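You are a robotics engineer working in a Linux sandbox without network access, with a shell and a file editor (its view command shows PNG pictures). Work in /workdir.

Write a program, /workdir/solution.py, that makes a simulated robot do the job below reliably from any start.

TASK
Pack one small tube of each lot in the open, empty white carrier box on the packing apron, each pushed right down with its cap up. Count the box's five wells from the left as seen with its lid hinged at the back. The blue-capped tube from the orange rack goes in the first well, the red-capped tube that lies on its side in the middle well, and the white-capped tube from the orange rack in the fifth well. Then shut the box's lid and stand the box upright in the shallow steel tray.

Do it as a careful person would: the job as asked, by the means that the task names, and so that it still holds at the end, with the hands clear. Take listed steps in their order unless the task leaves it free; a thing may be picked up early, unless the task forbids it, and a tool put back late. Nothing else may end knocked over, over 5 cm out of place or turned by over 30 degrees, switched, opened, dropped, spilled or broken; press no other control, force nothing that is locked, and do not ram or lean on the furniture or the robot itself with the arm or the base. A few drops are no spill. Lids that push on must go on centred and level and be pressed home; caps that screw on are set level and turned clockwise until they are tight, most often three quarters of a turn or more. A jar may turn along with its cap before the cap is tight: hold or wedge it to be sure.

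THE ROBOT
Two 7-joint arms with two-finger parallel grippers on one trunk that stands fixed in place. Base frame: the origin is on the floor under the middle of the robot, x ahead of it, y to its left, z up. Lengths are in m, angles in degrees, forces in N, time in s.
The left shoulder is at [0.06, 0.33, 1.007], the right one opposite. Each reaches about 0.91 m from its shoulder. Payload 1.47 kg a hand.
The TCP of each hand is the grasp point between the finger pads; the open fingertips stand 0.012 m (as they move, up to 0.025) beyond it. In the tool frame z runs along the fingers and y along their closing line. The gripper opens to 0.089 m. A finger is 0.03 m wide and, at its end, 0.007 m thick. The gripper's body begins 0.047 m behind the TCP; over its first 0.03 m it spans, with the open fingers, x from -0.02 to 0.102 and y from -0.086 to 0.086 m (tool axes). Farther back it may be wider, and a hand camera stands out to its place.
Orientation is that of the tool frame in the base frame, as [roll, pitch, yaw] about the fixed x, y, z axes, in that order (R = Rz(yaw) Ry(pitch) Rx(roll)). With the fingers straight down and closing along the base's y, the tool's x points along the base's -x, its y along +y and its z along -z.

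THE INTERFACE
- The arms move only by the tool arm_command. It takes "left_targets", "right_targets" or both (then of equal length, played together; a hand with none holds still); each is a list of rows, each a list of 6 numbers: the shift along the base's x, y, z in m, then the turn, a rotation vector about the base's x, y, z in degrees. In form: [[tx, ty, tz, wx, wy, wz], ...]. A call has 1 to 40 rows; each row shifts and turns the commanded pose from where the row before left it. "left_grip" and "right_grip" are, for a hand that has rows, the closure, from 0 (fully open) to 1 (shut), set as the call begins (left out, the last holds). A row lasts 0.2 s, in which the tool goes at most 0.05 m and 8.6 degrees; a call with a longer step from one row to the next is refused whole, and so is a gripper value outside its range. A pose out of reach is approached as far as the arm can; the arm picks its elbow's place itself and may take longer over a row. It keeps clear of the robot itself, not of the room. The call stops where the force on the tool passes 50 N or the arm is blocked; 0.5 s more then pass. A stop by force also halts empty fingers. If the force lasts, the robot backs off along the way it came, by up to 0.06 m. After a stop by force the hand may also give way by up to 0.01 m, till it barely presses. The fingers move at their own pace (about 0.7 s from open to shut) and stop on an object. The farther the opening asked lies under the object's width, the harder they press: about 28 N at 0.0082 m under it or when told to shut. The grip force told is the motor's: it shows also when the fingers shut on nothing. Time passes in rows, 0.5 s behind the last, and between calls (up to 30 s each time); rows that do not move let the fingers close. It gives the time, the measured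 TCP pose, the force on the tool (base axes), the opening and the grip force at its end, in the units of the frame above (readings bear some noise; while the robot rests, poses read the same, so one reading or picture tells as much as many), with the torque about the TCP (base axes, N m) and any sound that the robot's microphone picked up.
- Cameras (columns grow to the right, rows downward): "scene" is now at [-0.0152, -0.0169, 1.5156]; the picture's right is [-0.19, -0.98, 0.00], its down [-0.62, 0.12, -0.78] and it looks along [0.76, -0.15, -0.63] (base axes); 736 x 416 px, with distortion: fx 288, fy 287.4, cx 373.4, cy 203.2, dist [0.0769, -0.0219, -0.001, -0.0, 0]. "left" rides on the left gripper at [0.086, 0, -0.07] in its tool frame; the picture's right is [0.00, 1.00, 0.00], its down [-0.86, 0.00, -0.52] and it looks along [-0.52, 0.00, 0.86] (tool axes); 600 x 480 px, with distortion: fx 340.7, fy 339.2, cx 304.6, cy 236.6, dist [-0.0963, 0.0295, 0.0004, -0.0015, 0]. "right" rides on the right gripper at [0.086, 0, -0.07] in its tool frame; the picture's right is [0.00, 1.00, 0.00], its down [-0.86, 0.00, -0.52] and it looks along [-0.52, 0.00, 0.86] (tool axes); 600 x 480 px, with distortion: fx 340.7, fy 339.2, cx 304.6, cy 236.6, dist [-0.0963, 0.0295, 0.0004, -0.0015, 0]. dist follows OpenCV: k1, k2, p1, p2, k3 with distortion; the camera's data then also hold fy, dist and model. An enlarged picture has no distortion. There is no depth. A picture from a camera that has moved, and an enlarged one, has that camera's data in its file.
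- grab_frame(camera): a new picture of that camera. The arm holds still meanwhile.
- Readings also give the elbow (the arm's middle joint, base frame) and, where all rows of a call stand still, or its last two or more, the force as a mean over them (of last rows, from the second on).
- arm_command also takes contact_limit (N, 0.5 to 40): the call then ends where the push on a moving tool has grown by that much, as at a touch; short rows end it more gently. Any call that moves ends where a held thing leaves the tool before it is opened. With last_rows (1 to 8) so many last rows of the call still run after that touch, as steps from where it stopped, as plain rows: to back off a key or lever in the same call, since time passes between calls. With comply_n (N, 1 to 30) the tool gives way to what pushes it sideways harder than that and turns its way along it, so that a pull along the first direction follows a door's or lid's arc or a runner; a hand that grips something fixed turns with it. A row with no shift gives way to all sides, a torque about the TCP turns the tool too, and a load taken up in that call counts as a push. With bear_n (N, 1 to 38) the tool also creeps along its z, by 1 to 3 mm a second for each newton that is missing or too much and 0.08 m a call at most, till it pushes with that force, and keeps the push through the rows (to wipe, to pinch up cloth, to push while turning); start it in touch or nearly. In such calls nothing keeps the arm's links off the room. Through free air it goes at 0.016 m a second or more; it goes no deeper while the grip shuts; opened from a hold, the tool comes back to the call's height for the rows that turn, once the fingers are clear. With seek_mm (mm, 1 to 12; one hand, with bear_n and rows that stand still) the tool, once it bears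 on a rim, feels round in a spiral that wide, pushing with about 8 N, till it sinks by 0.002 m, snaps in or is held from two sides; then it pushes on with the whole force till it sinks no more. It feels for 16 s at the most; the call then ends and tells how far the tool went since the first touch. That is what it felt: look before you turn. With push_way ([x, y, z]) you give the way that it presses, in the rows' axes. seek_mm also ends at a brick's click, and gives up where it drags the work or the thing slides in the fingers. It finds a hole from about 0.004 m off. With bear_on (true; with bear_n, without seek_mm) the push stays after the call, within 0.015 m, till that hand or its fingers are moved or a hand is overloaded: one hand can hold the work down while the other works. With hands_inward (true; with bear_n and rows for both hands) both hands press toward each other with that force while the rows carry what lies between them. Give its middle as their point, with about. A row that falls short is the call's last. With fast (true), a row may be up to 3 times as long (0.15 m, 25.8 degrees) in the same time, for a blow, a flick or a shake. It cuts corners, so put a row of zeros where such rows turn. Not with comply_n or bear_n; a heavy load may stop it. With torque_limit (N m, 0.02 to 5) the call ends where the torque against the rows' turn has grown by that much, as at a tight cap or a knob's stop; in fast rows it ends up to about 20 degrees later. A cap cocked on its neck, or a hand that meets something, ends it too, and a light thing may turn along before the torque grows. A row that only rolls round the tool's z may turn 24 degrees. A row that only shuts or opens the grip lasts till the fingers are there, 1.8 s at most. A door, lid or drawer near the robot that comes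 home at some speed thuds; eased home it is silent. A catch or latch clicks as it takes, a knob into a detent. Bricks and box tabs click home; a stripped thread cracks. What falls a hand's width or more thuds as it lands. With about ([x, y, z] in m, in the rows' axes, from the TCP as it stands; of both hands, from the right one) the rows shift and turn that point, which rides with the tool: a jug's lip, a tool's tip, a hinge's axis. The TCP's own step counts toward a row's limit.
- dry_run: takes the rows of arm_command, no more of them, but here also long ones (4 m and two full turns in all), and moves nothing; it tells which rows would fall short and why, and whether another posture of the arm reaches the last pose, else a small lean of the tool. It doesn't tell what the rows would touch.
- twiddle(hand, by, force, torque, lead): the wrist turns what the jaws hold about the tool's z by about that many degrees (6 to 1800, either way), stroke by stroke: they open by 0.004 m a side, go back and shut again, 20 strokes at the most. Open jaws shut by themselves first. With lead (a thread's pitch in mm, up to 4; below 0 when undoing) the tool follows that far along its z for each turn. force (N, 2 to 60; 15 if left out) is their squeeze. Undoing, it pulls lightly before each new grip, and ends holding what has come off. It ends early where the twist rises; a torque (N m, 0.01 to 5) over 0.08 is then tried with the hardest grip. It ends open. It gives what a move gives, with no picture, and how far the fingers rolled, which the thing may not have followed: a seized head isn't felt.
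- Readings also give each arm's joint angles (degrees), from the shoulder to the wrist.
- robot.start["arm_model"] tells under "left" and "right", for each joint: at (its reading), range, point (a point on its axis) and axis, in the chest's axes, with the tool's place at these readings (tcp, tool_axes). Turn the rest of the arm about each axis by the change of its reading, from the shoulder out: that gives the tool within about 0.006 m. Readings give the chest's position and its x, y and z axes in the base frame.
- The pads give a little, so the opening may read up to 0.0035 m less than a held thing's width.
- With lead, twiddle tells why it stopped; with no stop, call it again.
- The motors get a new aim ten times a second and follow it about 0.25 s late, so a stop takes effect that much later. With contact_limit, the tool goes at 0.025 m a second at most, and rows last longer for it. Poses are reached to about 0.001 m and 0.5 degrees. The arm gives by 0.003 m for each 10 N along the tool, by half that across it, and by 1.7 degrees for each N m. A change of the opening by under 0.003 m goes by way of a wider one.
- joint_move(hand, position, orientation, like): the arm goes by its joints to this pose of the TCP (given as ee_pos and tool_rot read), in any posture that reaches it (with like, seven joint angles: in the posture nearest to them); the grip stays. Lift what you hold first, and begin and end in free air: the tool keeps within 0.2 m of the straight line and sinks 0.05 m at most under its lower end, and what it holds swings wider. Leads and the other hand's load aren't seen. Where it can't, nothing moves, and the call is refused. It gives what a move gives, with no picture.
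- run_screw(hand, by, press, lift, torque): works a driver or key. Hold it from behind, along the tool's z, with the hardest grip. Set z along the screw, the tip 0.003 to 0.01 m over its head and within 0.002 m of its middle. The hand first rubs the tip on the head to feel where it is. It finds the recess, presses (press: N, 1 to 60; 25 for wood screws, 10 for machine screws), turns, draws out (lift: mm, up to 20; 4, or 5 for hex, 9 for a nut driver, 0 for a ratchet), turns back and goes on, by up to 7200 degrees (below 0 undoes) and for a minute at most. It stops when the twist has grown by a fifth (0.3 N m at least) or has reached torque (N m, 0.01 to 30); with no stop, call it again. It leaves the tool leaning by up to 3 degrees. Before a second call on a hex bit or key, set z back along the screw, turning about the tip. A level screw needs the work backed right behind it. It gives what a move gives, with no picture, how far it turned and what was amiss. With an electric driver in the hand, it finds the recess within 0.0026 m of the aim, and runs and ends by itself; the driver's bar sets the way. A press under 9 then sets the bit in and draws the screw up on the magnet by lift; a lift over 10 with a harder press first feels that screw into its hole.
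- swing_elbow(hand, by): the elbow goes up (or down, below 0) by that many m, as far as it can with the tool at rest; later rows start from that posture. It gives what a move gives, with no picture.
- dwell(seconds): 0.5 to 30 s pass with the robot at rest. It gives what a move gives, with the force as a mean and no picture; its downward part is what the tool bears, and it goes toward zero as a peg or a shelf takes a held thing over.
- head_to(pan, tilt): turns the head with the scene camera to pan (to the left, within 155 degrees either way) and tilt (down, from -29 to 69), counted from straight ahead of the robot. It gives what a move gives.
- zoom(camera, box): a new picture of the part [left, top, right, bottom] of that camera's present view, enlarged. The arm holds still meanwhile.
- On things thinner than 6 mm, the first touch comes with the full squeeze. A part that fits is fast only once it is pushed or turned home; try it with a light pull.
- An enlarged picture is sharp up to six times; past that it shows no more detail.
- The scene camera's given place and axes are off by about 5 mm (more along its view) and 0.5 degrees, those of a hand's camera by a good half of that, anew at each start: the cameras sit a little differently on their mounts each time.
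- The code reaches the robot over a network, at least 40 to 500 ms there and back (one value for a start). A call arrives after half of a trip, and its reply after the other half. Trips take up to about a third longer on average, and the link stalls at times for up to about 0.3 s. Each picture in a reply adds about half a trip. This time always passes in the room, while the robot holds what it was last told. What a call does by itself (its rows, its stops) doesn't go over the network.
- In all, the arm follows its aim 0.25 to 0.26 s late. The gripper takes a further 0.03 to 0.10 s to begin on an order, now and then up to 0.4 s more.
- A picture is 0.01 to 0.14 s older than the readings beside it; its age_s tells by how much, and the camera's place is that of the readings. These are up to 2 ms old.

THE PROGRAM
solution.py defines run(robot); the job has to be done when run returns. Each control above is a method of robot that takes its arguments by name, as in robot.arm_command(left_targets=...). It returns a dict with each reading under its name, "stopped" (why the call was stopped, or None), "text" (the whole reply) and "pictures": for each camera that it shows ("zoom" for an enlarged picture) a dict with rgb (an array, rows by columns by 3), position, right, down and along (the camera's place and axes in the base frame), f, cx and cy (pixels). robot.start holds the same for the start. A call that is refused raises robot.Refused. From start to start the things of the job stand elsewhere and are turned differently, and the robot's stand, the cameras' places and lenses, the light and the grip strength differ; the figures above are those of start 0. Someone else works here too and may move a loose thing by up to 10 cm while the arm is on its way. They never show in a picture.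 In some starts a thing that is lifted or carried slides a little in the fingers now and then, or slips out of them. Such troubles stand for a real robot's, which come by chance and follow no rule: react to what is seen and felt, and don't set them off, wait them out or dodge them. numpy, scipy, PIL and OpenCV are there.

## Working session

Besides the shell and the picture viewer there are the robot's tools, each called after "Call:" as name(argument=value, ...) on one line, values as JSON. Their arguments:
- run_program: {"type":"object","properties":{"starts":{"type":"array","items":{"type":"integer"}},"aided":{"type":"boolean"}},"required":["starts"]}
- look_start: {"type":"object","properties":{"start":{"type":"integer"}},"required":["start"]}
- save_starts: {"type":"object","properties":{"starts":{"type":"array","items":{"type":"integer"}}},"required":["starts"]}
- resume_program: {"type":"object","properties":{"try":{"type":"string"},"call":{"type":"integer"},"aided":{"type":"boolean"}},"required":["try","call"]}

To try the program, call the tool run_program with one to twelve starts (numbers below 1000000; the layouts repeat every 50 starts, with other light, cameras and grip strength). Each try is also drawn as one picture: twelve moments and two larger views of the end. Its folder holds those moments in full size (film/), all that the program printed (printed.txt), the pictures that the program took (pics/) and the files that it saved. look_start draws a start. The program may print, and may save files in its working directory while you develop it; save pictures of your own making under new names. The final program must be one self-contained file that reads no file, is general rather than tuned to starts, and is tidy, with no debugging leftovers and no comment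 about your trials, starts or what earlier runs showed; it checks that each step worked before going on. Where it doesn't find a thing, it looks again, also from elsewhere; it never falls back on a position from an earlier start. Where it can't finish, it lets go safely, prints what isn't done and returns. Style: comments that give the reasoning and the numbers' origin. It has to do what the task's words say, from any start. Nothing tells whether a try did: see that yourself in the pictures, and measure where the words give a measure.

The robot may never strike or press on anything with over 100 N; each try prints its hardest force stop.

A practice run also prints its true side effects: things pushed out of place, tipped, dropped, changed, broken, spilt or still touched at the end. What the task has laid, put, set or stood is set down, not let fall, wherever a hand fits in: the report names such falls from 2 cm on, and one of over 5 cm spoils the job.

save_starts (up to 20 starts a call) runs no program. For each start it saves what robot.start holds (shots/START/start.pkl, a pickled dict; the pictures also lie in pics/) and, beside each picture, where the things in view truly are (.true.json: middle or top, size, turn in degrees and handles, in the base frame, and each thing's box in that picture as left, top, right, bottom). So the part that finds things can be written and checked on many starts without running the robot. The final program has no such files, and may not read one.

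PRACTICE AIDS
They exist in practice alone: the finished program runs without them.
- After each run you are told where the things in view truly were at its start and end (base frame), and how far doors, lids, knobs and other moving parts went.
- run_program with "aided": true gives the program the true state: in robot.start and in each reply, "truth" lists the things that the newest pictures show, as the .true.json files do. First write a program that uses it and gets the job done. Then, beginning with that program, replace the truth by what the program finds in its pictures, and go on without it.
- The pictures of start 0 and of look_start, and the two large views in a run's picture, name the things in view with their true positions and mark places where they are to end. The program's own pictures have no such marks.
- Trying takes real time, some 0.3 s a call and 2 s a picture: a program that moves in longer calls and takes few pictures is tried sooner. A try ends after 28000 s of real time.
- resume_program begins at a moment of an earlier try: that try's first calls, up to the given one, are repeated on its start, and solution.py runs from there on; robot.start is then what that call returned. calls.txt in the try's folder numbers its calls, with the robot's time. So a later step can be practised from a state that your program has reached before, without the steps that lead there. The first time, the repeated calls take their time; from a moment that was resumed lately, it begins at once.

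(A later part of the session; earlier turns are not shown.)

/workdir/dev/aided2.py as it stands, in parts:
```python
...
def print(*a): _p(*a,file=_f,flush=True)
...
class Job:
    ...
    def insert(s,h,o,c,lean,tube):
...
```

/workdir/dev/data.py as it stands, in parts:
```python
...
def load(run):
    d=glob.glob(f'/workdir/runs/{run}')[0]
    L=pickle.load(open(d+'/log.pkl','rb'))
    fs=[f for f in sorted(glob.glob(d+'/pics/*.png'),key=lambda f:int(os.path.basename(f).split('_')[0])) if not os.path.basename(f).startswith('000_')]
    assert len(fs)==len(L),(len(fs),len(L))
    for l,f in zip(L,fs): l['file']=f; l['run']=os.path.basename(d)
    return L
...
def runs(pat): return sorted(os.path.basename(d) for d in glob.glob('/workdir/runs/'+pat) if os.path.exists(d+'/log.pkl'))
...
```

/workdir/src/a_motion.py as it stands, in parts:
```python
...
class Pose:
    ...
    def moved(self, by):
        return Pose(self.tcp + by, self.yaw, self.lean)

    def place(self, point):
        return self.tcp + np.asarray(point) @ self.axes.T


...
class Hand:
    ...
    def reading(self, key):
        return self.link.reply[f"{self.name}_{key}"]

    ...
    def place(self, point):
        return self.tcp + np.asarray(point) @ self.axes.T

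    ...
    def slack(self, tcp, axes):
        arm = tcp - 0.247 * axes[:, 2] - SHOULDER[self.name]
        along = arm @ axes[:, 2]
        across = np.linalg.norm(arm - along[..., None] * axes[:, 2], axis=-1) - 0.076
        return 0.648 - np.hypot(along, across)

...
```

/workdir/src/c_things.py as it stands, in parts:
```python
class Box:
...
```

Call:
run_program(starts=[1,2,3,4,6,7,8,9,10,11,12,13], aided=true)

```text
start 1: the program ran to its end; ended at 302 s after 251 calls; force stops 0; side effects: none; picture: runs/013_start1/film.png
truly, at the start (base frame, m): small tube middle [0.757, -0.186, 0.846], turned -90.0 degrees; first well of the carrier box in dial pocket 4 top [0.645, 0.098, 0.822], turned -1.0 degrees; racked small tube middle [0.757, -0.108, 0.846], turned -90.0 degrees; last well of the carrier box in dial pocket 4 top [0.705, 0.096, 0.822], turned -1.0 degrees; red-capped old-lot tube middle [0.653, 0.003, 0.826], turned 0.0 degrees; middle well of the carrier box in dial pocket 4 top [0.675, 0.097, 0.822], turned -1.0 degrees; box lid middle [0.675, 0.114, 0.883], turned to 120.0 degrees (shut 0.0, open 115.0); carrier box middle [0.675, 0.097, 0.845], turned -1.0 degrees; steel tray middle [0.577, -0.357, 0.828], turned -107.0 degrees
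truly, at the end (base frame, m): small tube middle [0.586, -0.325, 0.849], turned -118.0 degrees; first well of the carrier box in dial pocket 4 top [0.586, -0.325, 0.826], turned -107.0 degrees; racked small tube middle [0.568, -0.382, 0.849], turned -130.0 degrees; last well of the carrier box in dial pocket 4 top [0.568, -0.383, 0.826], turned -107.0 degrees; red-capped old-lot tube middle [0.578, -0.355, 0.849], turned -27.0 degrees; middle well of the carrier box in dial pocket 4 top [0.577, -0.354, 0.826], turned -107.0 degrees; box lid middle [0.575, -0.353, 0.875], turned to 0.3 degrees (shut 0.0, open 115.0); carrier box middle [0.577, -0.354, 0.849], turned -107.0 degrees; steel tray middle [0.577, -0.357, 0.828], turned -107.0 degrees; check button middle [0.795, 0.399, 0.895], slid to -0.0 (shut 0.0, open 0.004); index button middle [0.795, 0.463, 0.895], slid to -0.0 (shut 0.0, open 0.004); print button middle [0.763, -0.565, 0.9], slid to -0.0 (shut 0.0, open 0.004); reset button middle [0.795, 0.527, 0.895], slid to -0.0 (shut 0.0, open 0.004); label printer middle [0.801, -0.535, 0.857], turned -90.0 degrees; printer lid middle [0.841, -0.535, 0.902], turned to -0.0 degrees (shut 0.0, open 105.0); tube rack middle [0.77, -0.16, 0.831], turned -90.0 degrees
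truly, parts that move: box lid turns from 0 (shut) to 115 (open) degrees: 120 at the start, -0 to 120.7 on the way, 0.3 at the end; check scale tare button slides from 0 (shut) to 2 (open) mm: -0 at the start, -0 to -0 on the way, -0 at the end; print button slides from 0 (shut) to 4 (open) mm: -0 at the start, -0 to -0 on the way, -0 at the end; printer lid turns from 0 (shut) to 105 (open) degrees: -0 at the start, -0 to -0 on the way, -0 at the end; top drawer slides from 0 (shut) to 340 (open) mm: 0 at the start, 0 to 0 on the way, 0 at the end; check button slides from 0 (shut) to 4 (open) mm: -0 at the start, -0 to -0 on the way, -0 at the end; box lid turns from 0 (shut) to 115 (open) degrees: 120 at the start, 120 to 120 on the way, 120 at the end; box lid turns from 0 (shut) to 115 (open) degrees: -0 at the start, -0 to -0 on the way, -0 at the end

start 2: the program ran to its end; ended at 400 s after 246 calls; force stops 0; side effects: none; picture: runs/013_start2/film.png
truly, at the start (base frame, m): small tube middle [0.807, -0.186, 0.846], turned -90.0 degrees; first well of the carrier box in dial pocket 4 top [0.683, 0.077, 0.822], turned 56.0 degrees; racked small tube middle [0.807, -0.108, 0.846], turned -90.0 degrees; last well of the carrier box in dial pocket 4 top [0.717, 0.127, 0.822], turned 56.0 degrees; red-capped old-lot tube middle [0.703, 0.003, 0.826], turned 0.0 degrees; middle well of the carrier box in dial pocket 4 top [0.7, 0.102, 0.822], turned 56.0 degrees; box lid middle [0.686, 0.111, 0.883], turned to 120.0 degrees (shut 0.0, open 115.0); carrier box middle [0.7, 0.102, 0.845], turned 56.0 degrees; steel tray middle [0.632, -0.402, 0.828], turned 54.0 degrees
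truly, at the end (base frame, m): small tube middle [0.65, -0.376, 0.849], turned -136.0 degrees; first well of the carrier box in dial pocket 4 top [0.65, -0.376, 0.826], turned -126.0 degrees; racked small tube middle [0.613, -0.425, 0.849], turned -153.0 degrees; last well of the carrier box in dial pocket 4 top [0.614, -0.424, 0.826], turned -126.0 degrees; red-capped old-lot tube middle [0.632, -0.4, 0.849], turned -56.0 degrees; middle well of the carrier box in dial pocket 4 top [0.632, -0.4, 0.826], turned -126.0 degrees; box lid middle [0.63, -0.399, 0.875], turned to 0.1 degrees (shut 0.0, open 115.0); carrier box middle [0.632, -0.4, 0.849], turned -126.0 degrees; steel tray middle [0.632, -0.402, 0.828], turned 54.0 degrees; check button middle [0.846, 0.398, 0.895], slid to -0.0 (shut 0.0, open 0.004); index button middle [0.846, 0.463, 0.895], slid to -0.0 (shut 0.0, open 0.004); reset button middle [0.846, 0.527, 0.895], slid to -0.0 (shut 0.0, open 0.004); emergency stop button middle [0.85, 0.591, 0.916], slid to 0.0 (shut 0.0, open 0.007); label printer middle [0.851, -0.535, 0.857], turned -90.0 degrees; tube rack middle [0.82, -0.16, 0.831], turned -90.0 degrees; printer lid middle [0.891, -0.535, 0.902], turned to -0.0 degrees (shut 0.0, open 105.0)
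truly, parts that move: box lid turns from 0 (shut) to 115 (open) degrees: 120 at the start, -0 to 121 on the way, 0.1 at the end; check scale tare button slides from 0 (shut) to 2 (open) mm: -0 at the start, -0 to -0 on the way, -0 at the end; top drawer slides from 0 (shut) to 340 (open) mm: 0 at the start, 0 to 0 on the way, 0 at the end; check button slides from 0 (shut) to 4 (open) mm: -0 at the start, -0 to -0 on the way, -0 at the end; print button slides from 0 (shut) to 4 (open) mm: -0 at the start, -0 to -0 on the way, -0 at the end; printer lid turns from 0 (shut) to 105 (open) degrees: -0 at the start, -0 to -0 on the way, -0 at the end; box lid turns from 0 (shut) to 115 (open) degrees: 120 at the start, 120 to 120 on the way, 120 at the end; box lid turns from 0 (shut) to 115 (open) degrees: -0 at the start, -0 to -0 on the way, -0 at the end

start 3: the program ran to its end; ended at 291 s after 220 calls; force stops 0; side effects: none; picture: runs/013_start3/film.png
truly, at the start (base frame, m): small tube middle [0.807, -0.136, 0.846], turned -90.0 degrees; first well of the carrier box in dial pocket 4 top [0.696, 0.186, 0.822], turned 7.0 degrees; racked small tube middle [0.807, -0.058, 0.846], turned -90.0 degrees; last well of the carrier box in dial pocket 4 top [0.756, 0.194, 0.822], turned 7.0 degrees; red-capped old-lot tube middle [0.703, 0.053, 0.826], turned 0.0 degrees; middle well of the carrier box in dial pocket 4 top [0.726, 0.19, 0.822], turned 7.0 degrees; box lid middle [0.724, 0.207, 0.883], turned to 120.0 degrees (shut 0.0, open 115.0); carrier box middle [0.726, 0.19, 0.845], turned 7.0 degrees; steel tray middle [0.624, -0.178, 0.828], turned 51.0 degrees
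truly, at the end (base frame, m): small tube middle [0.643, -0.153, 0.849], turned -145.0 degrees; first well of the carrier box in dial pocket 4 top [0.643, -0.154, 0.826], turned -129.0 degrees; racked small tube middle [0.606, -0.2, 0.849], turned -147.0 degrees; last well of the carrier box in dial pocket 4 top [0.606, -0.201, 0.826], turned -129.0 degrees; red-capped old-lot tube middle [0.625, -0.177, 0.849], turned -54.0 degrees; middle well of the carrier box in dial pocket 4 top [0.625, -0.177, 0.826], turned -129.0 degrees; box lid middle [0.623, -0.176, 0.875], turned to 0.0 degrees (shut 0.0, open 115.0); carrier box middle [0.625, -0.177, 0.849], turned -129.0 degrees; steel tray middle [0.624, -0.178, 0.828], turned 51.0 degrees; print button middle [0.813, -0.515, 0.9], slid to -0.0 (shut 0.0, open 0.004); check button middle [0.846, 0.448, 0.895], slid to -0.0 (shut 0.0, open 0.004); index button middle [0.846, 0.513, 0.895], slid to -0.0 (shut 0.0, open 0.004); label printer middle [0.851, -0.485, 0.857], turned -90.0 degrees; reset button middle [0.846, 0.577, 0.895], slid to -0.0 (shut 0.0, open 0.004); printer lid middle [0.891, -0.485, 0.902], turned to -0.0 degrees (shut 0.0, open 105.0)
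truly, parts that move: box lid turns from 0 (shut) to 115 (open) degrees: 120 at the start, -0 to 120.1 on the way, 0 at the end; print button slides from 0 (shut) to 4 (open) mm: -0 at the start, -0 to -0 on the way, -0 at the end; check scale tare button slides from 0 (shut) to 2 (open) mm: -0 at the start, -0 to -0 on the way, -0 at the end; printer lid turns from 0 (shut) to 105 (open) degrees: -0 at the start, -0 to -0 on the way, -0 at the end; top drawer slides from 0 (shut) to 340 (open) mm: 0 at the start, 0 to 0 on the way, 0 at the end; box lid turns from 0 (shut) to 115 (open) degrees: 120 at the start, 120 to 120 on the way, 120 at the end; check button slides from 0 (shut) to 4 (open) mm: -0 at the start, -0 to -0 on the way, -0 at the end; box lid turns from 0 (shut) to 115 (open) degrees: -0 at the start, -0 to -0 on the way, -0 at the end

start 4: the program crashed; ended at 137 s after 105 calls; force stops 0; side effects: none; picture: runs/013_start4/film.png
truly, at the start (base frame, m): small tube middle [0.807, -0.186, 0.846], turned -90.0 degrees; first well of the carrier box in dial pocket 4 top [0.689, 0.065, 0.822], turned 17.0 degrees; racked small tube middle [0.807, -0.108, 0.846], turned -90.0 degrees; last well of the carrier box in dial pocket 4 top [0.747, 0.083, 0.822], turned 17.0 degrees; red-capped old-lot tube middle [0.703, 0.003, 0.826], turned 0.0 degrees; middle well of the carrier box in dial pocket 4 top [0.718, 0.074, 0.822], turned 17.0 degrees; box lid middle [0.713, 0.09, 0.883], turned to 120.0 degrees (shut 0.0, open 115.0); carrier box middle [0.718, 0.074, 0.845], turned 17.0 degrees; steel tray middle [0.567, -0.182, 0.828], turned -81.0 degrees
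truly, at the end (base frame, m): small tube middle [0.589, 0.072, 0.845], turned -115.0 degrees; first well of the carrier box in dial pocket 4 top [0.59, 0.072, 0.822], turned -90.0 degrees; racked small tube middle [0.807, -0.108, 0.846], turned -90.0 degrees; last well of the carrier box in dial pocket 4 top [0.59, 0.012, 0.822], turned -90.0 degrees; red-capped old-lot tube middle [0.546, 0.015, 0.826], turned -33.0 degrees; middle well of the carrier box in dial pocket 4 top [0.59, 0.042, 0.822], turned -90.0 degrees; box lid middle [0.607, 0.042, 0.883], turned to 120.6 degrees (shut 0.0, open 115.0); carrier box middle [0.59, 0.042, 0.845], turned -90.0 degrees; steel tray middle [0.567, -0.182, 0.828], turned -81.0 degrees; top drawer middle [0.642, 0.14, 0.655], slid to 0.0 (shut 0.0, open 0.34); tube rack middle [0.82, -0.16, 0.831], turned -90.0 degrees; print button middle [0.813, -0.565, 0.9], slid to -0.0 (shut 0.0, open 0.004); label printer middle [0.851, -0.535, 0.857], turned -90.0 degrees; printer lid middle [0.891, -0.535, 0.902], turned to -0.0 degrees (shut 0.0, open 105.0)
truly, parts that move: box lid turns from 0 (shut) to 115 (open) degrees: 120 at the start, 120 to 120.6 on the way, 120.6 at the end; print button slides from 0 (shut) to 4 (open) mm: -0 at the start, -0 to -0 on the way, -0 at the end; check scale tare button slides from 0 (shut) to 2 (open) mm: -0 at the start, -0 to -0 on the way, -0 at the end; top drawer slides from 0 (shut) to 340 (open) mm: 0 at the start, 0 to 0 on the way, 0 at the end; check button slides from 0 (shut) to 4 (open) mm: -0 at the start, -0 to -0 on the way, -0 at the end; printer lid turns from 0 (shut) to 105 (open) degrees: -0 at the start, -0 to -0 on the way, -0 at the end; box lid turns from 0 (shut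) to 115 (open) degrees: 120 at the start, 120 to 120 on the way, 120 at the end; box lid turns from 0 (shut) to 115 (open) degrees: -0 at the start, -0 to -0 on the way, -0 at the end
TROUBLE the left hand lost what it held
Traceback (most recent call last):
  File "solution.py", line 538, in run
    s.rack_tube('blue'); s.red_tube(); s.rack_tube('white'); s.lid(); s.to_tray()
                         ~~~~~~~~~~^^
  File "solution.py", line 507, in red_tube
    s.insert(L,s.right,c,-30,Tube(t.top+L.tcp-p0,t.axis))
    ~~~~~~~~^^^^^^^^^^^^^^^^^^^^^^^^^^^^^^^^^^^^^^^^^^^^^
  File "solution.py", line 462, in insert
    s.carry(h,gate,tube,(0.031,0.061,0.09),s.blocks(c)); s.say(h,'gate',gate)
    ~~~~~~~^^^^^^^^^^^^^^^^^^^^^^^^^^^^^^^^^^^^^^^^^^^^
  File "solution.py", line 420, in carry
    h.go(*part,point=load.mean(0),step=0.02,turn=7); s.look(h,'carry')
    ~~~~^^^^^^^^^^^^^^^^^^^^^^^^^^^^^^^^^^^^^^^^^^^
  File "solution.py", line 201, in go
    touched = self.send(rows, width, touch)
  File "solution.py", line 165, in send
    raise Trouble(f"the {self.name} hand lost what it held")
<run_path>.Trouble: the left hand lost what it held

During handling of the above exception, another exception occurred:

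Traceback (most recent call last):
  File "solution.py", line 542, in run
    for h in (L,R): h.holds=None; s.park(h)
                                  ~~~~~~^^^
  File "solution.py", line 402, in park
    if h.tcp[2]<0.98: h.shift(UP*(0.99-h.tcp[2]),0.03)
                      ~~~~~~~^^^^^^^^^^^^^^^^^^^^^^^^^
  File "solution.py", line 184, in shift
    return self.send([np.r_[by, 0, 0, 0] / n] * n, width, touch)
           ~~~~~~~~~^^^^^^^^^^^^^^^^^^^^^^^^^^^^^^^^^^^^^^^^^^^^
  File "solution.py", line 167, in send
    raise Trouble(f"the {self.name} arm was stopped: {stop}")
<run_path>.Trouble: the left arm was stopped: stopped in row 1 (left hand): the held thing left the tool; the commanded pose is now the measured one

start 6: the program ran to its end; ended at 314 s after 232 calls; force stops 0; side effects: none; picture: runs/013_start6/film.png
truly, at the start (base frame, m): small tube middle [0.757, -0.186, 0.846], turned -90.0 degrees; first well of the carrier box in dial pocket 4 top [0.661, 0.084, 0.822], turned -170.0 degrees; racked small tube middle [0.757, -0.108, 0.846], turned -90.0 degrees; last well of the carrier box in dial pocket 4 top [0.601, 0.074, 0.822], turned -170.0 degrees; red-capped old-lot tube middle [0.653, 0.003, 0.826], turned 0.0 degrees; middle well of the carrier box in dial pocket 4 top [0.631, 0.079, 0.822], turned -170.0 degrees; box lid middle [0.634, 0.062, 0.883], turned to 120.0 degrees (shut 0.0, open 115.0); carrier box middle [0.631, 0.079, 0.845], turned -170.0 degrees; steel tray middle [0.589, -0.33, 0.828], turned 162.0 degrees
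truly, at the end (base frame, m): small tube middle [0.616, -0.337, 0.849], turned 152.0 degrees; first well of the carrier box in dial pocket 4 top [0.615, -0.337, 0.826], turned 162.0 degrees; racked small tube middle [0.558, -0.319, 0.849], turned 141.0 degrees; last well of the carrier box in dial pocket 4 top [0.558, -0.318, 0.826], turned 162.0 degrees; red-capped old-lot tube middle [0.587, -0.327, 0.849], turned -120.0 degrees; middle well of the carrier box in dial pocket 4 top [0.587, -0.328, 0.826], turned 162.0 degrees; box lid middle [0.587, -0.325, 0.875], turned to 0.0 degrees (shut 0.0, open 115.0); carrier box middle [0.587, -0.328, 0.849], turned 162.0 degrees; steel tray middle [0.589, -0.33, 0.828], turned 162.0 degrees; check button middle [0.796, 0.398, 0.895], slid to -0.0 (shut 0.0, open 0.004); index button middle [0.796, 0.463, 0.895], slid to -0.0 (shut 0.0, open 0.004); print button middle [0.763, -0.565, 0.9], slid to -0.0 (shut 0.0, open 0.004); reset button middle [0.796, 0.527, 0.895], slid to -0.0 (shut 0.0, open 0.004); emergency stop button middle [0.8, 0.591, 0.916], slid to 0.0 (shut 0.0, open 0.007); label printer middle [0.801, -0.535, 0.857], turned -90.0 degrees; printer lid middle [0.841, -0.535, 0.902], turned to -0.0 degrees (shut 0.0, open 105.0)
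truly, parts that move: box lid turns from 0 (shut) to 115 (open) degrees: 120 at the start, -0 to 120.8 on the way, 0 at the end; check scale tare button slides from 0 (shut) to 2 (open) mm: -0 at the start, -0 to -0 on the way, -0 at the end; print button slides from 0 (shut) to 4 (open) mm: -0 at the start, -0 to -0 on the way, -0 at the end; printer lid turns from 0 (shut) to 105 (open) degrees: -0 at the start, -0 to -0 on the way, -0 at the end; top drawer slides from 0 (shut) to 340 (open) mm: 0 at the start, 0 to 0 on the way, 0 at the end; check button slides from 0 (shut) to 4 (open) mm: -0 at the start, -0 to -0 on the way, -0 at the end; box lid turns from 0 (shut) to 115 (open) degrees: 120 at the start, 120 to 120.6 on the way, 120.6 at the end; box lid turns from 0 (shut) to 115 (open) degrees: -0 at the start, -0 to -0 on the way, -0 at the end

start 7: the program ran to its end; ended at 44 s after 34 calls; force stops 0; side effects: none; picture: runs/013_start7/film.png
truly, at the start (base frame, m): small tube middle [0.807, -0.136, 0.846], turned -90.0 degrees; first well of the carrier box in dial pocket 4 top [0.7, 0.109, 0.822], turned 18.0 degrees; racked small tube middle [0.807, -0.058, 0.846], turned -90.0 degrees; last well of the carrier box in dial pocket 4 top [0.758, 0.127, 0.822], turned 18.0 degrees; red-capped old-lot tube middle [0.703, 0.053, 0.826], turned 0.0 degrees; middle well of the carrier box in dial pocket 4 top [0.729, 0.118, 0.822], turned 18.0 degrees; box lid middle [0.724, 0.134, 0.883], turned to 120.0 degrees (shut 0.0, open 115.0); carrier box middle [0.729, 0.118, 0.845], turned 18.0 degrees; steel tray middle [0.732, -0.267, 0.828], turned 159.0 degrees
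truly, at the end (base frame, m): small tube middle [0.807, -0.136, 0.846], turned -90.0 degrees; first well of the carrier box in dial pocket 4 top [0.7, 0.109, 0.822], turned 18.0 degrees; racked small tube middle [0.807, -0.058, 0.846], turned -90.0 degrees; last well of the carrier box in dial pocket 4 top [0.758, 0.127, 0.822], turned 18.0 degrees; red-capped old-lot tube middle [0.703, 0.053, 0.826], turned 0.0 degrees; middle well of the carrier box in dial pocket 4 top [0.729, 0.118, 0.822], turned 18.0 degrees; box lid middle [0.724, 0.134, 0.883], turned to 120.0 degrees (shut 0.0, open 115.0); carrier box middle [0.729, 0.118, 0.845], turned 18.0 degrees; steel tray middle [0.732, -0.267, 0.828], turned 159.0 degrees; tube rack middle [0.82, -0.11, 0.831], turned -90.0 degrees; marker pen middle [1.015, -0.115, 0.829], turned -84.0 degrees; box lid middle [1.013, 0.05, 0.871], turned to -0.0 degrees (shut 0.0, open 115.0); carrier box middle [1.015, 0.05, 0.845], turned -95.0 degrees; check scale middle [0.967, -0.275, 0.829], turned -90.0 degrees; check button middle [0.846, 0.448, 0.895], slid to -0.0 (shut 0.0, open 0.004); hex key middle [1.0, 0.21, 0.822], turned -100.0 degrees
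truly, parts that move: box lid turns from 0 (shut) to 115 (open) degrees: 120 at the start, 120 to 120 on the way, 120 at the end; check scale tare button slides from 0 (shut) to 2 (open) mm: -0 at the start, -0 to -0 on the way, -0 at the end; printer lid turns from 0 (shut) to 105 (open) degrees: -0 at the start, -0 to -0 on the way, -0 at the end; top drawer slides from 0 (shut) to 340 (open) mm: 0 at the start, 0 to 0 on the way, 0 at the end; print button slides from 0 (shut) to 4 (open) mm: -0 at the start, -0 to -0 on the way, -0 at the end; box lid turns from 0 (shut) to 115 (open) degrees: 120 at the start, 120 to 120 on the way, 120 at the end; box lid turns from 0 (shut) to 115 (open) degrees: -0 at the start, -0 to -0 on the way, -0 at the end; check button slides from 0 (shut) to 4 (open) mm: -0 at the start, -0 to -0 on the way, -0 at the end
TROUBLE the left hand did not get where it was sent

start 8: the program ran to its end; ended at 317 s after 218 calls; force stops 0; side effects: none; picture: runs/013_start8/film.png
truly, at the start (base frame, m): small tube middle [0.757, -0.236, 0.846], turned -90.0 degrees; first well of the carrier box in dial pocket 4 top [0.697, 0.037, 0.822], turned 170.0 degrees; racked small tube middle [0.757, -0.158, 0.846], turned -90.0 degrees; last well of the carrier box in dial pocket 4 top [0.637, 0.047, 0.822], turned 170.0 degrees; red-capped old-lot tube middle [0.653, -0.047, 0.826], turned 0.0 degrees; middle well of the carrier box in dial pocket 4 top [0.667, 0.042, 0.822], turned 170.0 degrees; box lid middle [0.664, 0.025, 0.883], turned to 120.0 degrees (shut 0.0, open 115.0); carrier box middle [0.667, 0.042, 0.845], turned 170.0 degrees; steel tray middle [0.538, -0.33, 0.828], turned 30.0 degrees
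truly, at the end (base frame, m): small tube middle [0.562, -0.316, 0.849], turned -153.0 degrees; first well of the carrier box in dial pocket 4 top [0.563, -0.315, 0.826], turned -150.0 degrees; racked small tube middle [0.511, -0.344, 0.849], turned -168.0 degrees; last well of the carrier box in dial pocket 4 top [0.511, -0.345, 0.826], turned -150.0 degrees; red-capped old-lot tube middle [0.537, -0.331, 0.849], turned -78.0 degrees; middle well of the carrier box in dial pocket 4 top [0.537, -0.33, 0.826], turned -150.0 degrees; box lid middle [0.536, -0.328, 0.875], turned to 0.2 degrees (shut 0.0, open 115.0); carrier box middle [0.537, -0.33, 0.849], turned -150.0 degrees; steel tray middle [0.538, -0.33, 0.828], turned 30.0 degrees; check button middle [0.796, 0.348, 0.895], slid to -0.0 (shut 0.0, open 0.004); index button middle [0.796, 0.413, 0.895], slid to -0.0 (shut 0.0, open 0.004); reset button middle [0.796, 0.477, 0.895], slid to -0.0 (shut 0.0, open 0.004); emergency stop button middle [0.8, 0.541, 0.916], slid to 0.0 (shut 0.0, open 0.007); print button middle [0.763, -0.615, 0.9], slid to -0.0 (shut 0.0, open 0.004); tube rack middle [0.77, -0.21, 0.831], turned -90.0 degrees; feeder switch middle [0.886, 0.413, 0.901], turned to 0.0 degrees (shut 0.0, open 90.0)
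truly, parts that move: box lid turns from 0 (shut) to 115 (open) degrees: 120 at the start, -0 to 120.4 on the way, 0.2 at the end; check scale tare button slides from 0 (shut) to 2 (open) mm: -0 at the start, -0 to -0 on the way, -0 at the end; print button slides from 0 (shut) to 4 (open) mm: -0 at the start, -0 to -0 on the way, -0 at the end; check button slides from 0 (shut) to 4 (open) mm: -0 at the start, -0 to -0 on the way, -0 at the end; index button slides from 0 (shut) to 4 (open) mm: -0 at the start, -0 to -0 on the way, -0 at the end; top drawer slides from 0 (shut) to 340 (open) mm: 0 at the start, 0 to 0 on the way, 0 at the end; gauge needle turns from 0 (shut) to 270 (open) degrees: 162 at the start, 162 to 162 on the way, 162 at the end; printer lid turns from 0 (shut) to 105 (open) degrees: -0 at the start, -0 to -0 on the way, -0 at the end

start 9: the program ran to its end; ended at 290 s after 227 calls; force stops 0; side effects: none; picture: runs/013_start9/film.png
truly, at the start (base frame, m): small tube middle [0.757, -0.186, 0.846], turned -90.0 degrees; first well of the carrier box in dial pocket 4 top [0.657, 0.141, 0.822], turned -64.0 degrees; racked small tube middle [0.757, -0.108, 0.846], turned -90.0 degrees; last well of the carrier box in dial pocket 4 top [0.683, 0.087, 0.822], turned -64.0 degrees; red-capped old-lot tube middle [0.653, 0.003, 0.826], turned 0.0 degrees; middle well of the carrier box in dial pocket 4 top [0.67, 0.114, 0.822], turned -64.0 degrees; box lid middle [0.685, 0.121, 0.883], turned to 120.0 degrees (shut 0.0, open 115.0); carrier box middle [0.67, 0.114, 0.845], turned -64.0 degrees; steel tray middle [0.547, -0.297, 0.828], turned 93.0 degrees; print button middle [0.763, -0.565, 0.9],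 slid to -0.0 (shut 0.0, open 0.004); reject bin middle [0.715, -0.86, 0.855], turned -94.0 degrees; label printer cord middle [0.795, -0.673, 0.831]; shipping carton left flap middle [0.712, -0.969, 0.904], turned to 7.0 degrees (shut -90.0, open 60.0); label printer middle [0.801, -0.535, 0.857], turned -90.0 degrees; label printer plug middle [0.852, -0.728, 0.872], turned -90.0 degrees; printer lid middle [0.841, -0.535, 0.902], turned to -0.0 degrees (shut 0.0, open 105.0)
truly, at the end (base frame, m): small tube middle [0.544, -0.266, 0.849], turned -97.0 degrees; first well of the carrier box in dial pocket 4 top [0.545, -0.267, 0.826], turned -87.0 degrees; racked small tube middle [0.547, -0.328, 0.849], turned -110.0 degrees; last well of the carrier box in dial pocket 4 top [0.548, -0.327, 0.826], turned -87.0 degrees; red-capped old-lot tube middle [0.546, -0.297, 0.849], turned -8.0 degrees; middle well of the carrier box in dial pocket 4 top [0.546, -0.297, 0.826], turned -87.0 degrees; box lid middle [0.544, -0.297, 0.875], turned to 0.1 degrees (shut 0.0, open 115.0); carrier box middle [0.546, -0.297, 0.849], turned -87.0 degrees; steel tray middle [0.547, -0.297, 0.828], turned 93.0 degrees; check button middle [0.796, 0.398, 0.895], slid to -0.0 (shut 0.0, open 0.004); index button middle [0.796, 0.463, 0.895], slid to -0.0 (shut 0.0, open 0.004); print button middle [0.763, -0.565, 0.9], slid to -0.0 (shut 0.0, open 0.004); reset button middle [0.796, 0.527, 0.895], slid to -0.0 (shut 0.0, open 0.004); emergency stop button middle [0.8, 0.591, 0.916], slid to 0.0 (shut 0.0, open 0.007); label printer middle [0.801, -0.535, 0.857], turned -90.0 degrees; printer lid middle [0.841, -0.535, 0.902], turned to -0.0 degrees (shut 0.0, open 105.0)
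truly, parts that move: box lid turns from 0 (shut) to 115 (open) degrees: 120 at the start, -0 to 120.1 on the way, 0.1 at the end; print button slides from 0 (shut) to 4 (open) mm: -0 at the start, -0 to -0 on the way, -0 at the end; shipping carton left flap turns from -90 (shut) to 60 (open) degrees: 7 at the start, 7 to 7 on the way, 7 at the end; printer lid turns from 0 (shut) to 105 (open) degrees: -0 at the start, -0 to -0 on the way, -0 at the end; check button slides from 0 (shut) to 4 (open) mm: -0 at the start, -0 to -0 on the way, -0 at the end; top drawer slides from 0 (shut) to 340 (open) mm: 0 at the start, 0 to 0 on the way, 0 at the end; check scale tare button slides from 0 (shut) to 2 (open) mm: -0 at the start, -0 to -0 on the way, -0 at the end; box lid turns from 0 (shut) to 115 (open) degrees: 120 at the start, 120 to 120 on the way, 120 at the end

start 10: the program ran to its end; ended at 307 s after 250 calls; force stops 0; side effects: none; picture: runs/013_start10/film.png
truly, at the start (base frame, m): small tube middle [0.757, -0.186, 0.846], turned -90.0 degrees; first well of the carrier box in dial pocket 4 top [0.608, 0.127, 0.822], turned -47.0 degrees; racked small tube middle [0.757, -0.108, 0.846], turned -90.0 degrees; last well of the carrier box in dial pocket 4 top [0.648, 0.083, 0.822], turned -47.0 degrees; red-capped old-lot tube middle [0.653, 0.003, 0.826], turned 0.0 degrees; middle well of the carrier box in dial pocket 4 top [0.628, 0.105, 0.822], turned -47.0 degrees; box lid middle [0.641, 0.116, 0.883], turned to 120.0 degrees (shut 0.0, open 115.0); carrier box middle [0.628, 0.105, 0.845], turned -47.0 degrees; steel tray middle [0.614, -0.362, 0.828], turned -130.0 degrees; tube rack middle [0.77, -0.16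, 0.831], turned -90.0 degrees; top drawer middle [0.592, 0.14, 0.655], slid to 0.0 (shut 0.0, open 0.34)
truly, at the end (base frame, m): small tube middle [0.632, -0.338, 0.849], turned -140.0 degrees; first well of the carrier box in dial pocket 4 top [0.633, -0.338, 0.826], turned -130.0 degrees; racked small tube middle [0.595, -0.383, 0.849], turned -157.0 degrees; last well of the carrier box in dial pocket 4 top [0.594, -0.384, 0.826], turned -130.0 degrees; red-capped old-lot tube middle [0.614, -0.36, 0.849], turned -57.0 degrees; middle well of the carrier box in dial pocket 4 top [0.613, -0.361, 0.826], turned -130.0 degrees; box lid middle [0.612, -0.359, 0.875], turned to 0.1 degrees (shut 0.0, open 115.0); carrier box middle [0.613, -0.361, 0.849], turned -130.0 degrees; steel tray middle [0.614, -0.362, 0.828], turned -130.0 degrees; check button middle [0.796, 0.398, 0.895], slid to -0.0 (shut 0.0, open 0.004); print button middle [0.763, -0.565, 0.9], slid to -0.0 (shut 0.0, open 0.004); reset button middle [0.796, 0.527, 0.895], slid to -0.0 (shut 0.0, open 0.004); emergency stop button middle [0.8, 0.591, 0.916], slid to 0.0 (shut 0.0, open 0.007); label printer middle [0.801, -0.535, 0.857], turned -90.0 degrees; printer lid middle [0.841, -0.535, 0.902], turned to -0.0 degrees (shut 0.0, open 105.0); tube rack middle [0.77, -0.16, 0.831], turned -89.0 degrees
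truly, parts that move: box lid turns from 0 (shut) to 115 (open) degrees: 120 at the start, -0 to 120.3 on the way, 0.1 at the end; top drawer slides from 0 (shut) to 340 (open) mm: 0 at the start, 0 to 0 on the way, 0 at the end; check scale tare button slides from 0 (shut) to 2 (open) mm: -0 at the start, -0 to -0 on the way, -0 at the end; print button slides from 0 (shut) to 4 (open) mm: -0 at the start, -0 to -0 on the way, -0 at the end; printer lid turns from 0 (shut) to 105 (open) degrees: -0 at the start, -0 to -0 on the way, -0 at the end; check button slides from 0 (shut) to 4 (open) mm: -0 at the start, -0 to -0 on the way, -0 at the end; index button slides from 0 (shut) to 4 (open) mm: -0 at the start, -0 to -0 on the way, -0 at the end; gauge needle turns from 0 (shut) to 270 (open) degrees: 162 at the start, 162 to 162 on the way, 162 at the end

start 11: the program ran to its end; ended at 271 s after 213 calls; force stops 0; side effects: none; picture: runs/013_start11/film.png
truly, at the start (base frame, m): small tube middle [0.757, -0.236, 0.846], turned -90.0 degrees; first well of the carrier box in dial pocket 4 top [0.629, 0.026, 0.822], turned 43.0 degrees; racked small tube middle [0.757, -0.158, 0.846], turned -90.0 degrees; last well of the carrier box in dial pocket 4 top [0.673, 0.066, 0.822], turned 43.0 degrees; red-capped old-lot tube middle [0.653, -0.047, 0.826], turned 0.0 degrees; middle well of the carrier box in dial pocket 4 top [0.651, 0.046, 0.822], turned 43.0 degrees; box lid middle [0.639, 0.058, 0.883], turned to 120.0 degrees (shut 0.0, open 115.0); carrier box middle [0.651, 0.046, 0.845], turned 43.0 degrees; steel tray middle [0.502, -0.067, 0.828], turned 89.0 degrees
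truly, at the end (base frame, m): small tube middle [0.505, -0.037, 0.849], turned -93.0 degrees; first well of the carrier box in dial pocket 4 top [0.504, -0.037, 0.826], turned -91.0 degrees; racked small tube middle [0.503, -0.097, 0.849], turned -108.0 degrees; last well of the carrier box in dial pocket 4 top [0.502, -0.097, 0.826], turned -91.0 degrees; red-capped old-lot tube middle [0.504, -0.067, 0.849], turned -12.0 degrees; middle well of the carrier box in dial pocket 4 top [0.503, -0.067, 0.826], turned -91.0 degrees; box lid middle [0.501, -0.067, 0.875], turned to 0.1 degrees (shut 0.0, open 115.0); carrier box middle [0.503, -0.067, 0.849], turned -91.0 degrees; steel tray middle [0.502, -0.067, 0.828], turned 89.0 degrees; check button middle [0.796, 0.348, 0.895], slid to -0.0 (shut 0.0, open 0.004); index button middle [0.796, 0.413, 0.895], slid to -0.0 (shut 0.0, open 0.004); reset button middle [0.796, 0.477, 0.895], slid to -0.0 (shut 0.0, open 0.004); emergency stop button middle [0.8, 0.541, 0.916], slid to 0.0 (shut 0.0, open 0.007); print button middle [0.763, -0.615, 0.9], slid to -0.0 (shut 0.0, open 0.004); tube rack middle [0.77, -0.21, 0.831], turned -90.0 degrees; feeder switch middle [0.886, 0.413, 0.901], turned to 0.0 degrees (shut 0.0, open 90.0)
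truly, parts that move: box lid turns from 0 (shut) to 115 (open) degrees: 120 at the start, -0 to 120.3 on the way, 0.1 at the end; check scale tare button slides from 0 (shut) to 2 (open) mm: -0 at the start, -0 to -0 on the way, -0 at the end; print button slides from 0 (shut) to 4 (open) mm: -0 at the start, -0 to -0 on the way, -0 at the end; index button slides from 0 (shut) to 4 (open) mm: -0 at the start, -0 to -0 on the way, -0 at the end; top drawer slides from 0 (shut) to 340 (open) mm: 0 at the start, 0 to 0 on the way, 0 at the end; check button slides from 0 (shut) to 4 (open) mm: -0 at the start, -0 to -0 on the way, -0 at the end; gauge needle turns from 0 (shut) to 270 (open) degrees: 162 at the start, 162 to 162 on the way, 162 at the end; printer lid turns from 0 (shut) to 105 (open) degrees: -0 at the start, -0 to -0 on the way, -0 at the end

start 12: the program ran to its end; ended at 357 s after 282 calls; force stops 0; side effects: none; picture: runs/013_start12/film.png
truly, at the start (base frame, m): small tube middle [0.757, -0.186, 0.846], turned -90.0 degrees; first well of the carrier box in dial pocket 4 top [0.689, 0.098, 0.822], turned 123.0 degrees; racked small tube middle [0.757, -0.108, 0.846], turned -90.0 degrees; last well of the carrier box in dial pocket 4 top [0.657, 0.148, 0.822], turned 123.0 degrees; red-capped old-lot tube middle [0.653, 0.003, 0.826], turned 0.0 degrees; middle well of the carrier box in dial pocket 4 top [0.673, 0.123, 0.822], turned 123.0 degrees; box lid middle [0.659, 0.114, 0.883], turned to 120.0 degrees (shut 0.0, open 115.0); carrier box middle [0.673, 0.123, 0.845], turned 123.0 degrees; steel tray middle [0.528, 0.027, 0.828], turned 162.0 degrees; print button middle [0.763, -0.565, 0.9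], slid to -0.0 (shut 0.0, open 0.004); reject bin middle [0.715, -0.86, 0.855], turned -94.0 degrees
truly, at the end (base frame, m): small tube middle [0.558, 0.016, 0.849], turned 151.0 degrees; first well of the carrier box in dial pocket 4 top [0.558, 0.017, 0.826], turned 162.0 degrees; racked small tube middle [0.501, 0.035, 0.849], turned 135.0 degrees; last well of the carrier box in dial pocket 4 top [0.501, 0.036, 0.826], turned 162.0 degrees; red-capped old-lot tube middle [0.529, 0.026, 0.849], turned -124.0 degrees; middle well of the carrier box in dial pocket 4 top [0.529, 0.027, 0.826], turned 162.0 degrees; box lid middle [0.53, 0.029, 0.875], turned to 0.0 degrees (shut 0.0, open 115.0); carrier box middle [0.529, 0.027, 0.849], turned 162.0 degrees; steel tray middle [0.528, 0.027, 0.828], turned 162.0 degrees; check button middle [0.796, 0.398, 0.895], slid to -0.0 (shut 0.0, open 0.004); index button middle [0.796, 0.463, 0.895], slid to -0.0 (shut 0.0, open 0.004); print button middle [0.763, -0.565, 0.9], slid to -0.0 (shut 0.0, open 0.004); label printer middle [0.801, -0.535, 0.857], turned -90.0 degrees; printer lid middle [0.841, -0.535, 0.902], turned to -0.0 degrees (shut 0.0, open 105.0); tube rack middle [0.77, -0.16, 0.831], turned -90.0 degrees; feeder switch middle [0.886, 0.463, 0.901], turned to 0.0 degrees (shut 0.0, open 90.0)
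truly, parts that move: box lid turns from 0 (shut) to 115 (open) degrees: 120 at the start, -0 to 121.1 on the way, 0 at the end; print button slides from 0 (shut) to 4 (open) mm: -0 at the start, -0 to -0 on the way, -0 at the end; check scale tare button slides from 0 (shut) to 2 (open) mm: -0 at the start, -0 to -0 on the way, -0 at the end; printer lid turns from 0 (shut) to 105 (open) degrees: -0 at the start, -0 to -0 on the way, -0 at the end; top drawer slides from 0 (shut) to 340 (open) mm: 0 at the start, 0 to 0 on the way, 0 at the end; check button slides from 0 (shut) to 4 (open) mm: -0 at the start, -0 to -0 on the way, -0 at the end; box lid turns from 0 (shut) to 115 (open) degrees: 120 at the start, 120 to 120 on the way, 120 at the end; box lid turns from 0 (shut) to 115 (open) degrees: -0 at the start, -0 to -0 on the way, -0 at the end

start 13: the program ran to its end; ended at 380 s after 248 calls; force stops 0; side effects: none; picture: runs/013_start13/film.png
truly, at the start (base frame, m): small tube middle [0.757, -0.136, 0.846], turned -90.0 degrees; first well of the carrier box in dial pocket 4 top [0.708, 0.111, 0.822], turned 152.0 degrees; racked small tube middle [0.757, -0.058, 0.846], turned -90.0 degrees; last well of the carrier box in dial pocket 4 top [0.654, 0.139, 0.822], turned 152.0 degrees; red-capped old-lot tube middle [0.653, 0.053, 0.826], turned 0.0 degrees; middle well of the carrier box in dial pocket 4 top [0.681, 0.125, 0.822], turned 152.0 degrees; box lid middle [0.673, 0.11, 0.883], turned to 120.0 degrees (shut 0.0, open 115.0); carrier box middle [0.681, 0.125, 0.845], turned 152.0 degrees; steel tray middle [0.572, -0.349, 0.828], turned -176.0 degrees; reject bin middle [0.715, -0.81, 0.855], turned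 -94.0 degrees; print button middle [0.763, -0.515, 0.9], slid to -0.0 (shut 0.0, open 0.004); shipping carton left flap middle [0.712, -0.919, 0.904], turned to 7.0 degrees (shut -90.0, open 60.0); label printer cord middle [0.795, -0.623, 0.831]; shipping carton front flap middle [0.664, -0.997, 0.909], turned to 6.0 degrees (shut -90.0, open 60.0); label printer plug middle [0.852, -0.678, 0.872], turned -90.0 degrees; top drawer middle [0.592, 0.19, 0.655], slid to 0.0 (shut 0.0, open 0.34)
truly, at the end (base frame, m): small tube middle [0.6, -0.345, 0.849], turned 163.0 degrees; first well of the carrier box in dial pocket 4 top [0.599, -0.345, 0.826], turned -176.0 degrees; racked small tube middle [0.539, -0.35, 0.849], turned 166.0 degrees; last well of the carrier box in dial pocket 4 top [0.54, -0.35, 0.826], turned -176.0 degrees; red-capped old-lot tube middle [0.569, -0.348, 0.849], turned -98.0 degrees; middle well of the carrier box in dial pocket 4 top [0.569, -0.348, 0.826], turned -176.0 degrees; box lid middle [0.569, -0.345, 0.875], turned to -0.0 degrees (shut 0.0, open 115.0); carrier box middle [0.569, -0.348, 0.849], turned -176.0 degrees; steel tray middle [0.572, -0.349, 0.828], turned -176.0 degrees; print button middle [0.763, -0.515, 0.9], slid to -0.0 (shut 0.0, open 0.004); check button middle [0.796, 0.448, 0.895], slid to -0.0 (shut 0.0, open 0.004); index button middle [0.796, 0.513, 0.895], slid to -0.0 (shut 0.0, open 0.004); label printer middle [0.801, -0.485, 0.857], turned -90.0 degrees; printer lid middle [0.841, -0.485, 0.902], turned to -0.0 degrees (shut 0.0, open 105.0); check scale tare button middle [0.859, -0.32, 0.839], slid to -0.0 (shut 0.0, open 0.002); feeder switch middle [0.886, 0.513, 0.901], turned to 0.0 degrees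 (shut 0.0, open 90.0)
truly, parts that move: box lid turns from 0 (shut) to 115 (open) degrees: 120 at the start, -0 to 120.1 on the way, -0 at the end; print button slides from 0 (shut) to 4 (open) mm: -0 at the start, -0 to -0 on the way, -0 at the end; shipping carton left flap turns from -90 (shut) to 60 (open) degrees: 7 at the start, 7 to 7 on the way, 7 at the end; shipping carton front flap turns from -90 (shut) to 60 (open) degrees: 6 at the start, 6 to 6 on the way, 6 at the end; top drawer slides from 0 (shut) to 340 (open) mm: 0 at the start, 0 to 0 on the way, 0 at the end; printer lid turns from 0 (shut) to 105 (open) degrees: -0 at the start, -0 to -0 on the way, -0 at the end; check scale tare button slides from 0 (shut) to 2 (open) mm: -0 at the start, -0 to -0 on the way, -0 at the end; box lid turns from 0 (shut) to 115 (open) degrees: 120 at the start, 120 to 120 on the way, 120 at the end
```

```bash
cd /workdir; for s in 1 2 3 4 6 7 8 9 10 11 12 13; do echo "== $s: $(grep -c ' in 0.*True' runs/013_start$s/say.txt) misses; $(grep -E 'MOVED|TROUBLE' runs/013_start$s/say.txt | cut -c1-200)"; grep -E "in hand" runs/013_start$s/say.txt | python3 -c "
import sys,re
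o=[]
for l in sys.stdin:
    g=re.findall(r'\[([^\]]*)\]',l); v=[round(float(x)) for x in g[-1].split()]; t=l.split(']')[-1].split()[0]
    o.append(('|' if len(g)>1 else '')+f'{v[0]},{v[2]}/{t}')
print(' '.join(o))"; done; tail -8 runs/013_start7/say.txt | cut -c1-150 | head -3; grep -A3 grasp runs/013_start7/say.txt | cut -c1-150; tail -5 runs/013_start4/say.txt | cut -c1-250; tail -4 runs/013_start4/calls.txt
```

```text
== 1: 3 misses; 
5,21/0 5,22/0 |-3,36/0 -2,36/0 -3,37/0 |-3,36/88 -3,37/34 -3,37/3 |-4,36/1 -4,37/0 -4,36/1 0,27/0 0,29/3
== 2: 2 misses; 
-3,23/1 -4,23/0 |-3,36/1 -3,36/1 -3,36/1 |-2,36/88 -3,36/34 -3,37/2 |-4,37/1 -4,36/1 -5,37/1 0,28/1 -2,28/0
== 3: 0 misses; 
4,20/0 4,21/0 |-4,36/1 -3,36/1 -4,36/1 |-2,36/88 -2,37/44 -2,37/2 |-3,35/0 -3,36/1 -4,36/1 -1,28/1 -1,29/0
== 4: 0 misses; TROUBLE the left hand lost what it held
6,19/0 6,19/1 |-3,36/1 -4,36/1 -3,37/1 |-3,36/89 -4,37/44
== 6: 0 misses; 
4,23/0 4,24/0 |-4,36/0 -4,36/0 -3,36/0 |-3,37/88 -3,36/34 -3,37/2 |-4,35/1 -4,37/1 -5,36/1 -2,27/0 -2,27/1
== 7: 0 misses; TROUBLE the left hand did not get where it was sent

== 8: 1 misses; 
4,21/0 4,21/0 |-3,37/0 -4,37/0 -3,37/0 |-3,36/88 -2,36/35 -4,36/2 |-3,36/0 -3,37/0 -3,36/0 -2,28/0 -2,27/0
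== 9: 1 misses; 
4,21/0 4,21/0 |-4,37/1 -4,36/0 -3,36/1 |-2,38/89 -3,38/52 -2,37/1 |-3,37/1 -3,36/1 -4,36/1 -1,26/1 0,26/0
== 10: 1 misses; 
5,22/0 4,21/0 |-4,38/1 -5,38/1 -4,38/1 |-3,36/88 -3,37/34 -3,37/2 |-4,37/0 -4,37/0 -4,37/0 1,26/1 1,26/0
== 11: 0 misses; 
-3,21/0 -4,21/0 |-5,37/0 -4,37/0 -4,37/0 |-2,37/89 -3,37/35 -3,37/1 |-5,36/0 -4,36/0 -5,36/1 -1,28/0 -1,28/0
== 12: 1 misses; 
4,22/0 4,22/0 4,21/0 3,22/1 4,21/0 4,21/0 2,22/0 3,23/0 5,22/0 5,21/1 |-3,37/0 -4,37/1 -3,36/0 |-4,37/88 -4,37/34 -4,36/3 |-3,37/0 -4,37/1 -4,37/0 1,28/0 0,28/0
== 13: 1 misses; 
3,23/0 3,23/0 |-3,36/1 -4,37/1 -3,37/0 |-3,37/88 -2,36/43 -3,36/3 |-4,36/1 -4,36/1 -4,35/1 -3,27/4 -3,27/4
  23.8 l x  q [ 39  70 -21  22 -19  96  98] ez 1.0607 open 0.0889 
  23.8 r x  q [ -7 -30   0 146   8  30 -14] ez 1.2885 open 0.0889 
  32.3 l survey  q [ 15 -10  12 123 -31  32  49] ez 1.3047 open 0.0889 
grasp 108.0 -12.0 to 0.0 125.6689690828315 28.70788861815751
TROUBLE the left hand did not get where it was sent
  23.8 l x  q [ 39  70 -21  22 -19  96  98] ez 1.0607 open 0.0889 
  23.8 r x  q [ -7 -30   0 146   8  30 -14] ez 1.2885 open 0.0889 
   way [(704, 4, 36, -90), (632, -32, 49, -126), (560, -14, 55, -162), (566, 42, 84, -180)]
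   in hand [-3.8 -0.3 37. ] 44 25.0 0.0123
TROUBLE the left hand lost what it held
 136.0 l x  q [  49    7  -15  124  -33   28 -120] ez 1.291 open 0.0 
 136.0 r x  q [ -7 -30   0 146   8  30 -13] ez 1.2867 open 0.0204 
102 136.0 s arm_command
103 136.1 s grab_frame
104 136.4 s grab_frame
105 137.3 s arm_command
```

```bash
cd /workdir && cat > /tmp/t.py <<'EOF'
import sys; sys.path.insert(0,'/workdir'); sys.path.insert(0,'/workdir/dev')
import numpy as np, solution as S, data as D, pickle, json, glob
from kin import Kin
L=D.load('013_start7')
for l in L[6:9]: print(l['tag'],l['rep']['left_ee_pos'],l['rep']['left_tool_rot'],l['rep']['left_joint angles'],l['rep']['stopped'])
class K: reply={}
h=S.Hand(K,'left'); box=S.Box([0.729,0.118,0.82],18)
p=S.Pose(box.place([0,-0.004,0.034]),108,-12,(0,0,0.013)).moved(S.UP*0.06); print(p.tcp,h.slack(p.tcp,p.axes))
# slack vs q4 over all logs
rows=[]
for r in D.runs('01[23]*'):
    LL=D.load(r)
    for l in LL:
        for n in('left','right'):
            K.reply=l['rep']; h=S.Hand(K,n); q=h.reading('joint angles'); rows.append((h.slack(h.tcp,h.axes),q[3],q[5],q[4],h.reading('elbow')[2],q[0],q[2],q[6]))
    st=r.split('start')[1]; T={}
    for f in glob.glob(f'shots/{st}/pics/*.true.json'):
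        for t in json.load(open(f))['things']: T[t['name']]=t
    for n in('carrier box','steel tray','red-capped old-lot tube','small tube','racked small tube'):
        for l in LL:
            if n in l['T']:
                d=np.linalg.norm(np.subtract(T[n]['centre'],l['T'][n]['centre']))
                if d>0.003: print(r,n,d,l['tag'])
                break
rows=np.array(sorted(set(rows))); print(np.round(rows[:14,:5],3)); print(rows.min(0),rows.max(0))
EOF
python3 /tmp/t.py; head -8 runs/013_start7/say.txt | cut -c1-120
```

```text
cal_left [0.7016, 0.0667, 0.9311] [179.8, -48.1, 62.6] [46.3, 58.7, -21.7, 47.6, -29.6, 82.6, 101.9] None
trouble [0.7045, 0.0754, 0.9308] [179.9, -39.2, 69.3] [38.6, 70.0, -20.9, 22.2, -19.2, 95.6, 98.5] None
trouble [0.7045, 0.0754, 0.9308] [179.9, -39.2, 69.3] [38.6, 70.0, -20.9, 22.2, -19.2, 95.6, 98.5] None
[0.72940084 0.11676634 0.92671592] 0.030451194320498587
[[-1.000e-03  2.220e+01  9.560e+01 -1.920e+01  1.061e+00]
 [ 1.600e-02  4.760e+01  8.260e+01 -2.960e+01  1.119e+00]
 [ 1.600e-02  4.870e+01  8.380e+01  1.870e+01  1.142e+00]
 [ 1.600e-02  4.890e+01  7.930e+01  1.150e+01  1.109e+00]
 [ 1.900e-02  5.130e+01  8.010e+01  9.500e+00  1.160e+00]
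 [ 2.000e-02  5.170e+01  7.930e+01 -7.000e+00  1.158e+00]
 [ 2.000e-02  5.170e+01  8.200e+01  1.670e+01  1.150e+00]
 [ 2.100e-02  5.040e+01  8.690e+01 -4.320e+01  1.138e+00]
 [ 2.300e-02  5.380e+01  7.940e+01  9.500e+00  1.157e+00]
 [ 2.500e-02  5.250e+01  9.160e+01 -5.420e+01  1.146e+00]
 [ 2.800e-02  5.480e+01  8.650e+01 -4.720e+01  1.138e+00]
 [ 2.900e-02  5.790e+01  7.780e+01  1.230e+01  1.168e+00]
 [ 3.000e-02  5.810e+01  7.050e+01 -7.100e+00  1.176e+00]
 [ 3.000e-02  5.820e+01  7.760e+01  1.180e+01  1.170e+00]]
[-5.40773559e-04  2.22000000e+01 -9.02000000e+01 -1.75200000e+02
  1.06070000e+00 -1.42800000e+02 -1.39100000e+02 -1.42200000e+02] [  0.38648673 155.8         95.6         91.9          1.3078
 175.1        127.7        175.6       ]
   8.3 l survey  q [ 19 -10   8 123 -32  32  49] ez 1.3046 open 0.0889 
   8.3 r survey  q [  6 -20   1 135 -11  24  16] ez 1.3027 open 0.0889 
goal [0.5875     0.04181818 0.82      ]
grasp 108.0 -12.0 to 0.0 125.6689690828315 28.70788861815751
TROUBLE the left hand did not get where it was sent
  23.8 l x  q [ 39  70 -21  22 -19  96  98] ez 1.0607 open 0.0889 
  23.8 r x  q [ -7 -30   0 146   8  30 -14] ez 1.2885 open 0.0889 
  32.3 l survey  q [ 15 -10  12 123 -31  32  49] ez 1.3047 open 0.0889 
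```

```bash
cd /workdir && python3 dev/data.py '013_*' 'survey' 4 0 16
```

```text
26
```

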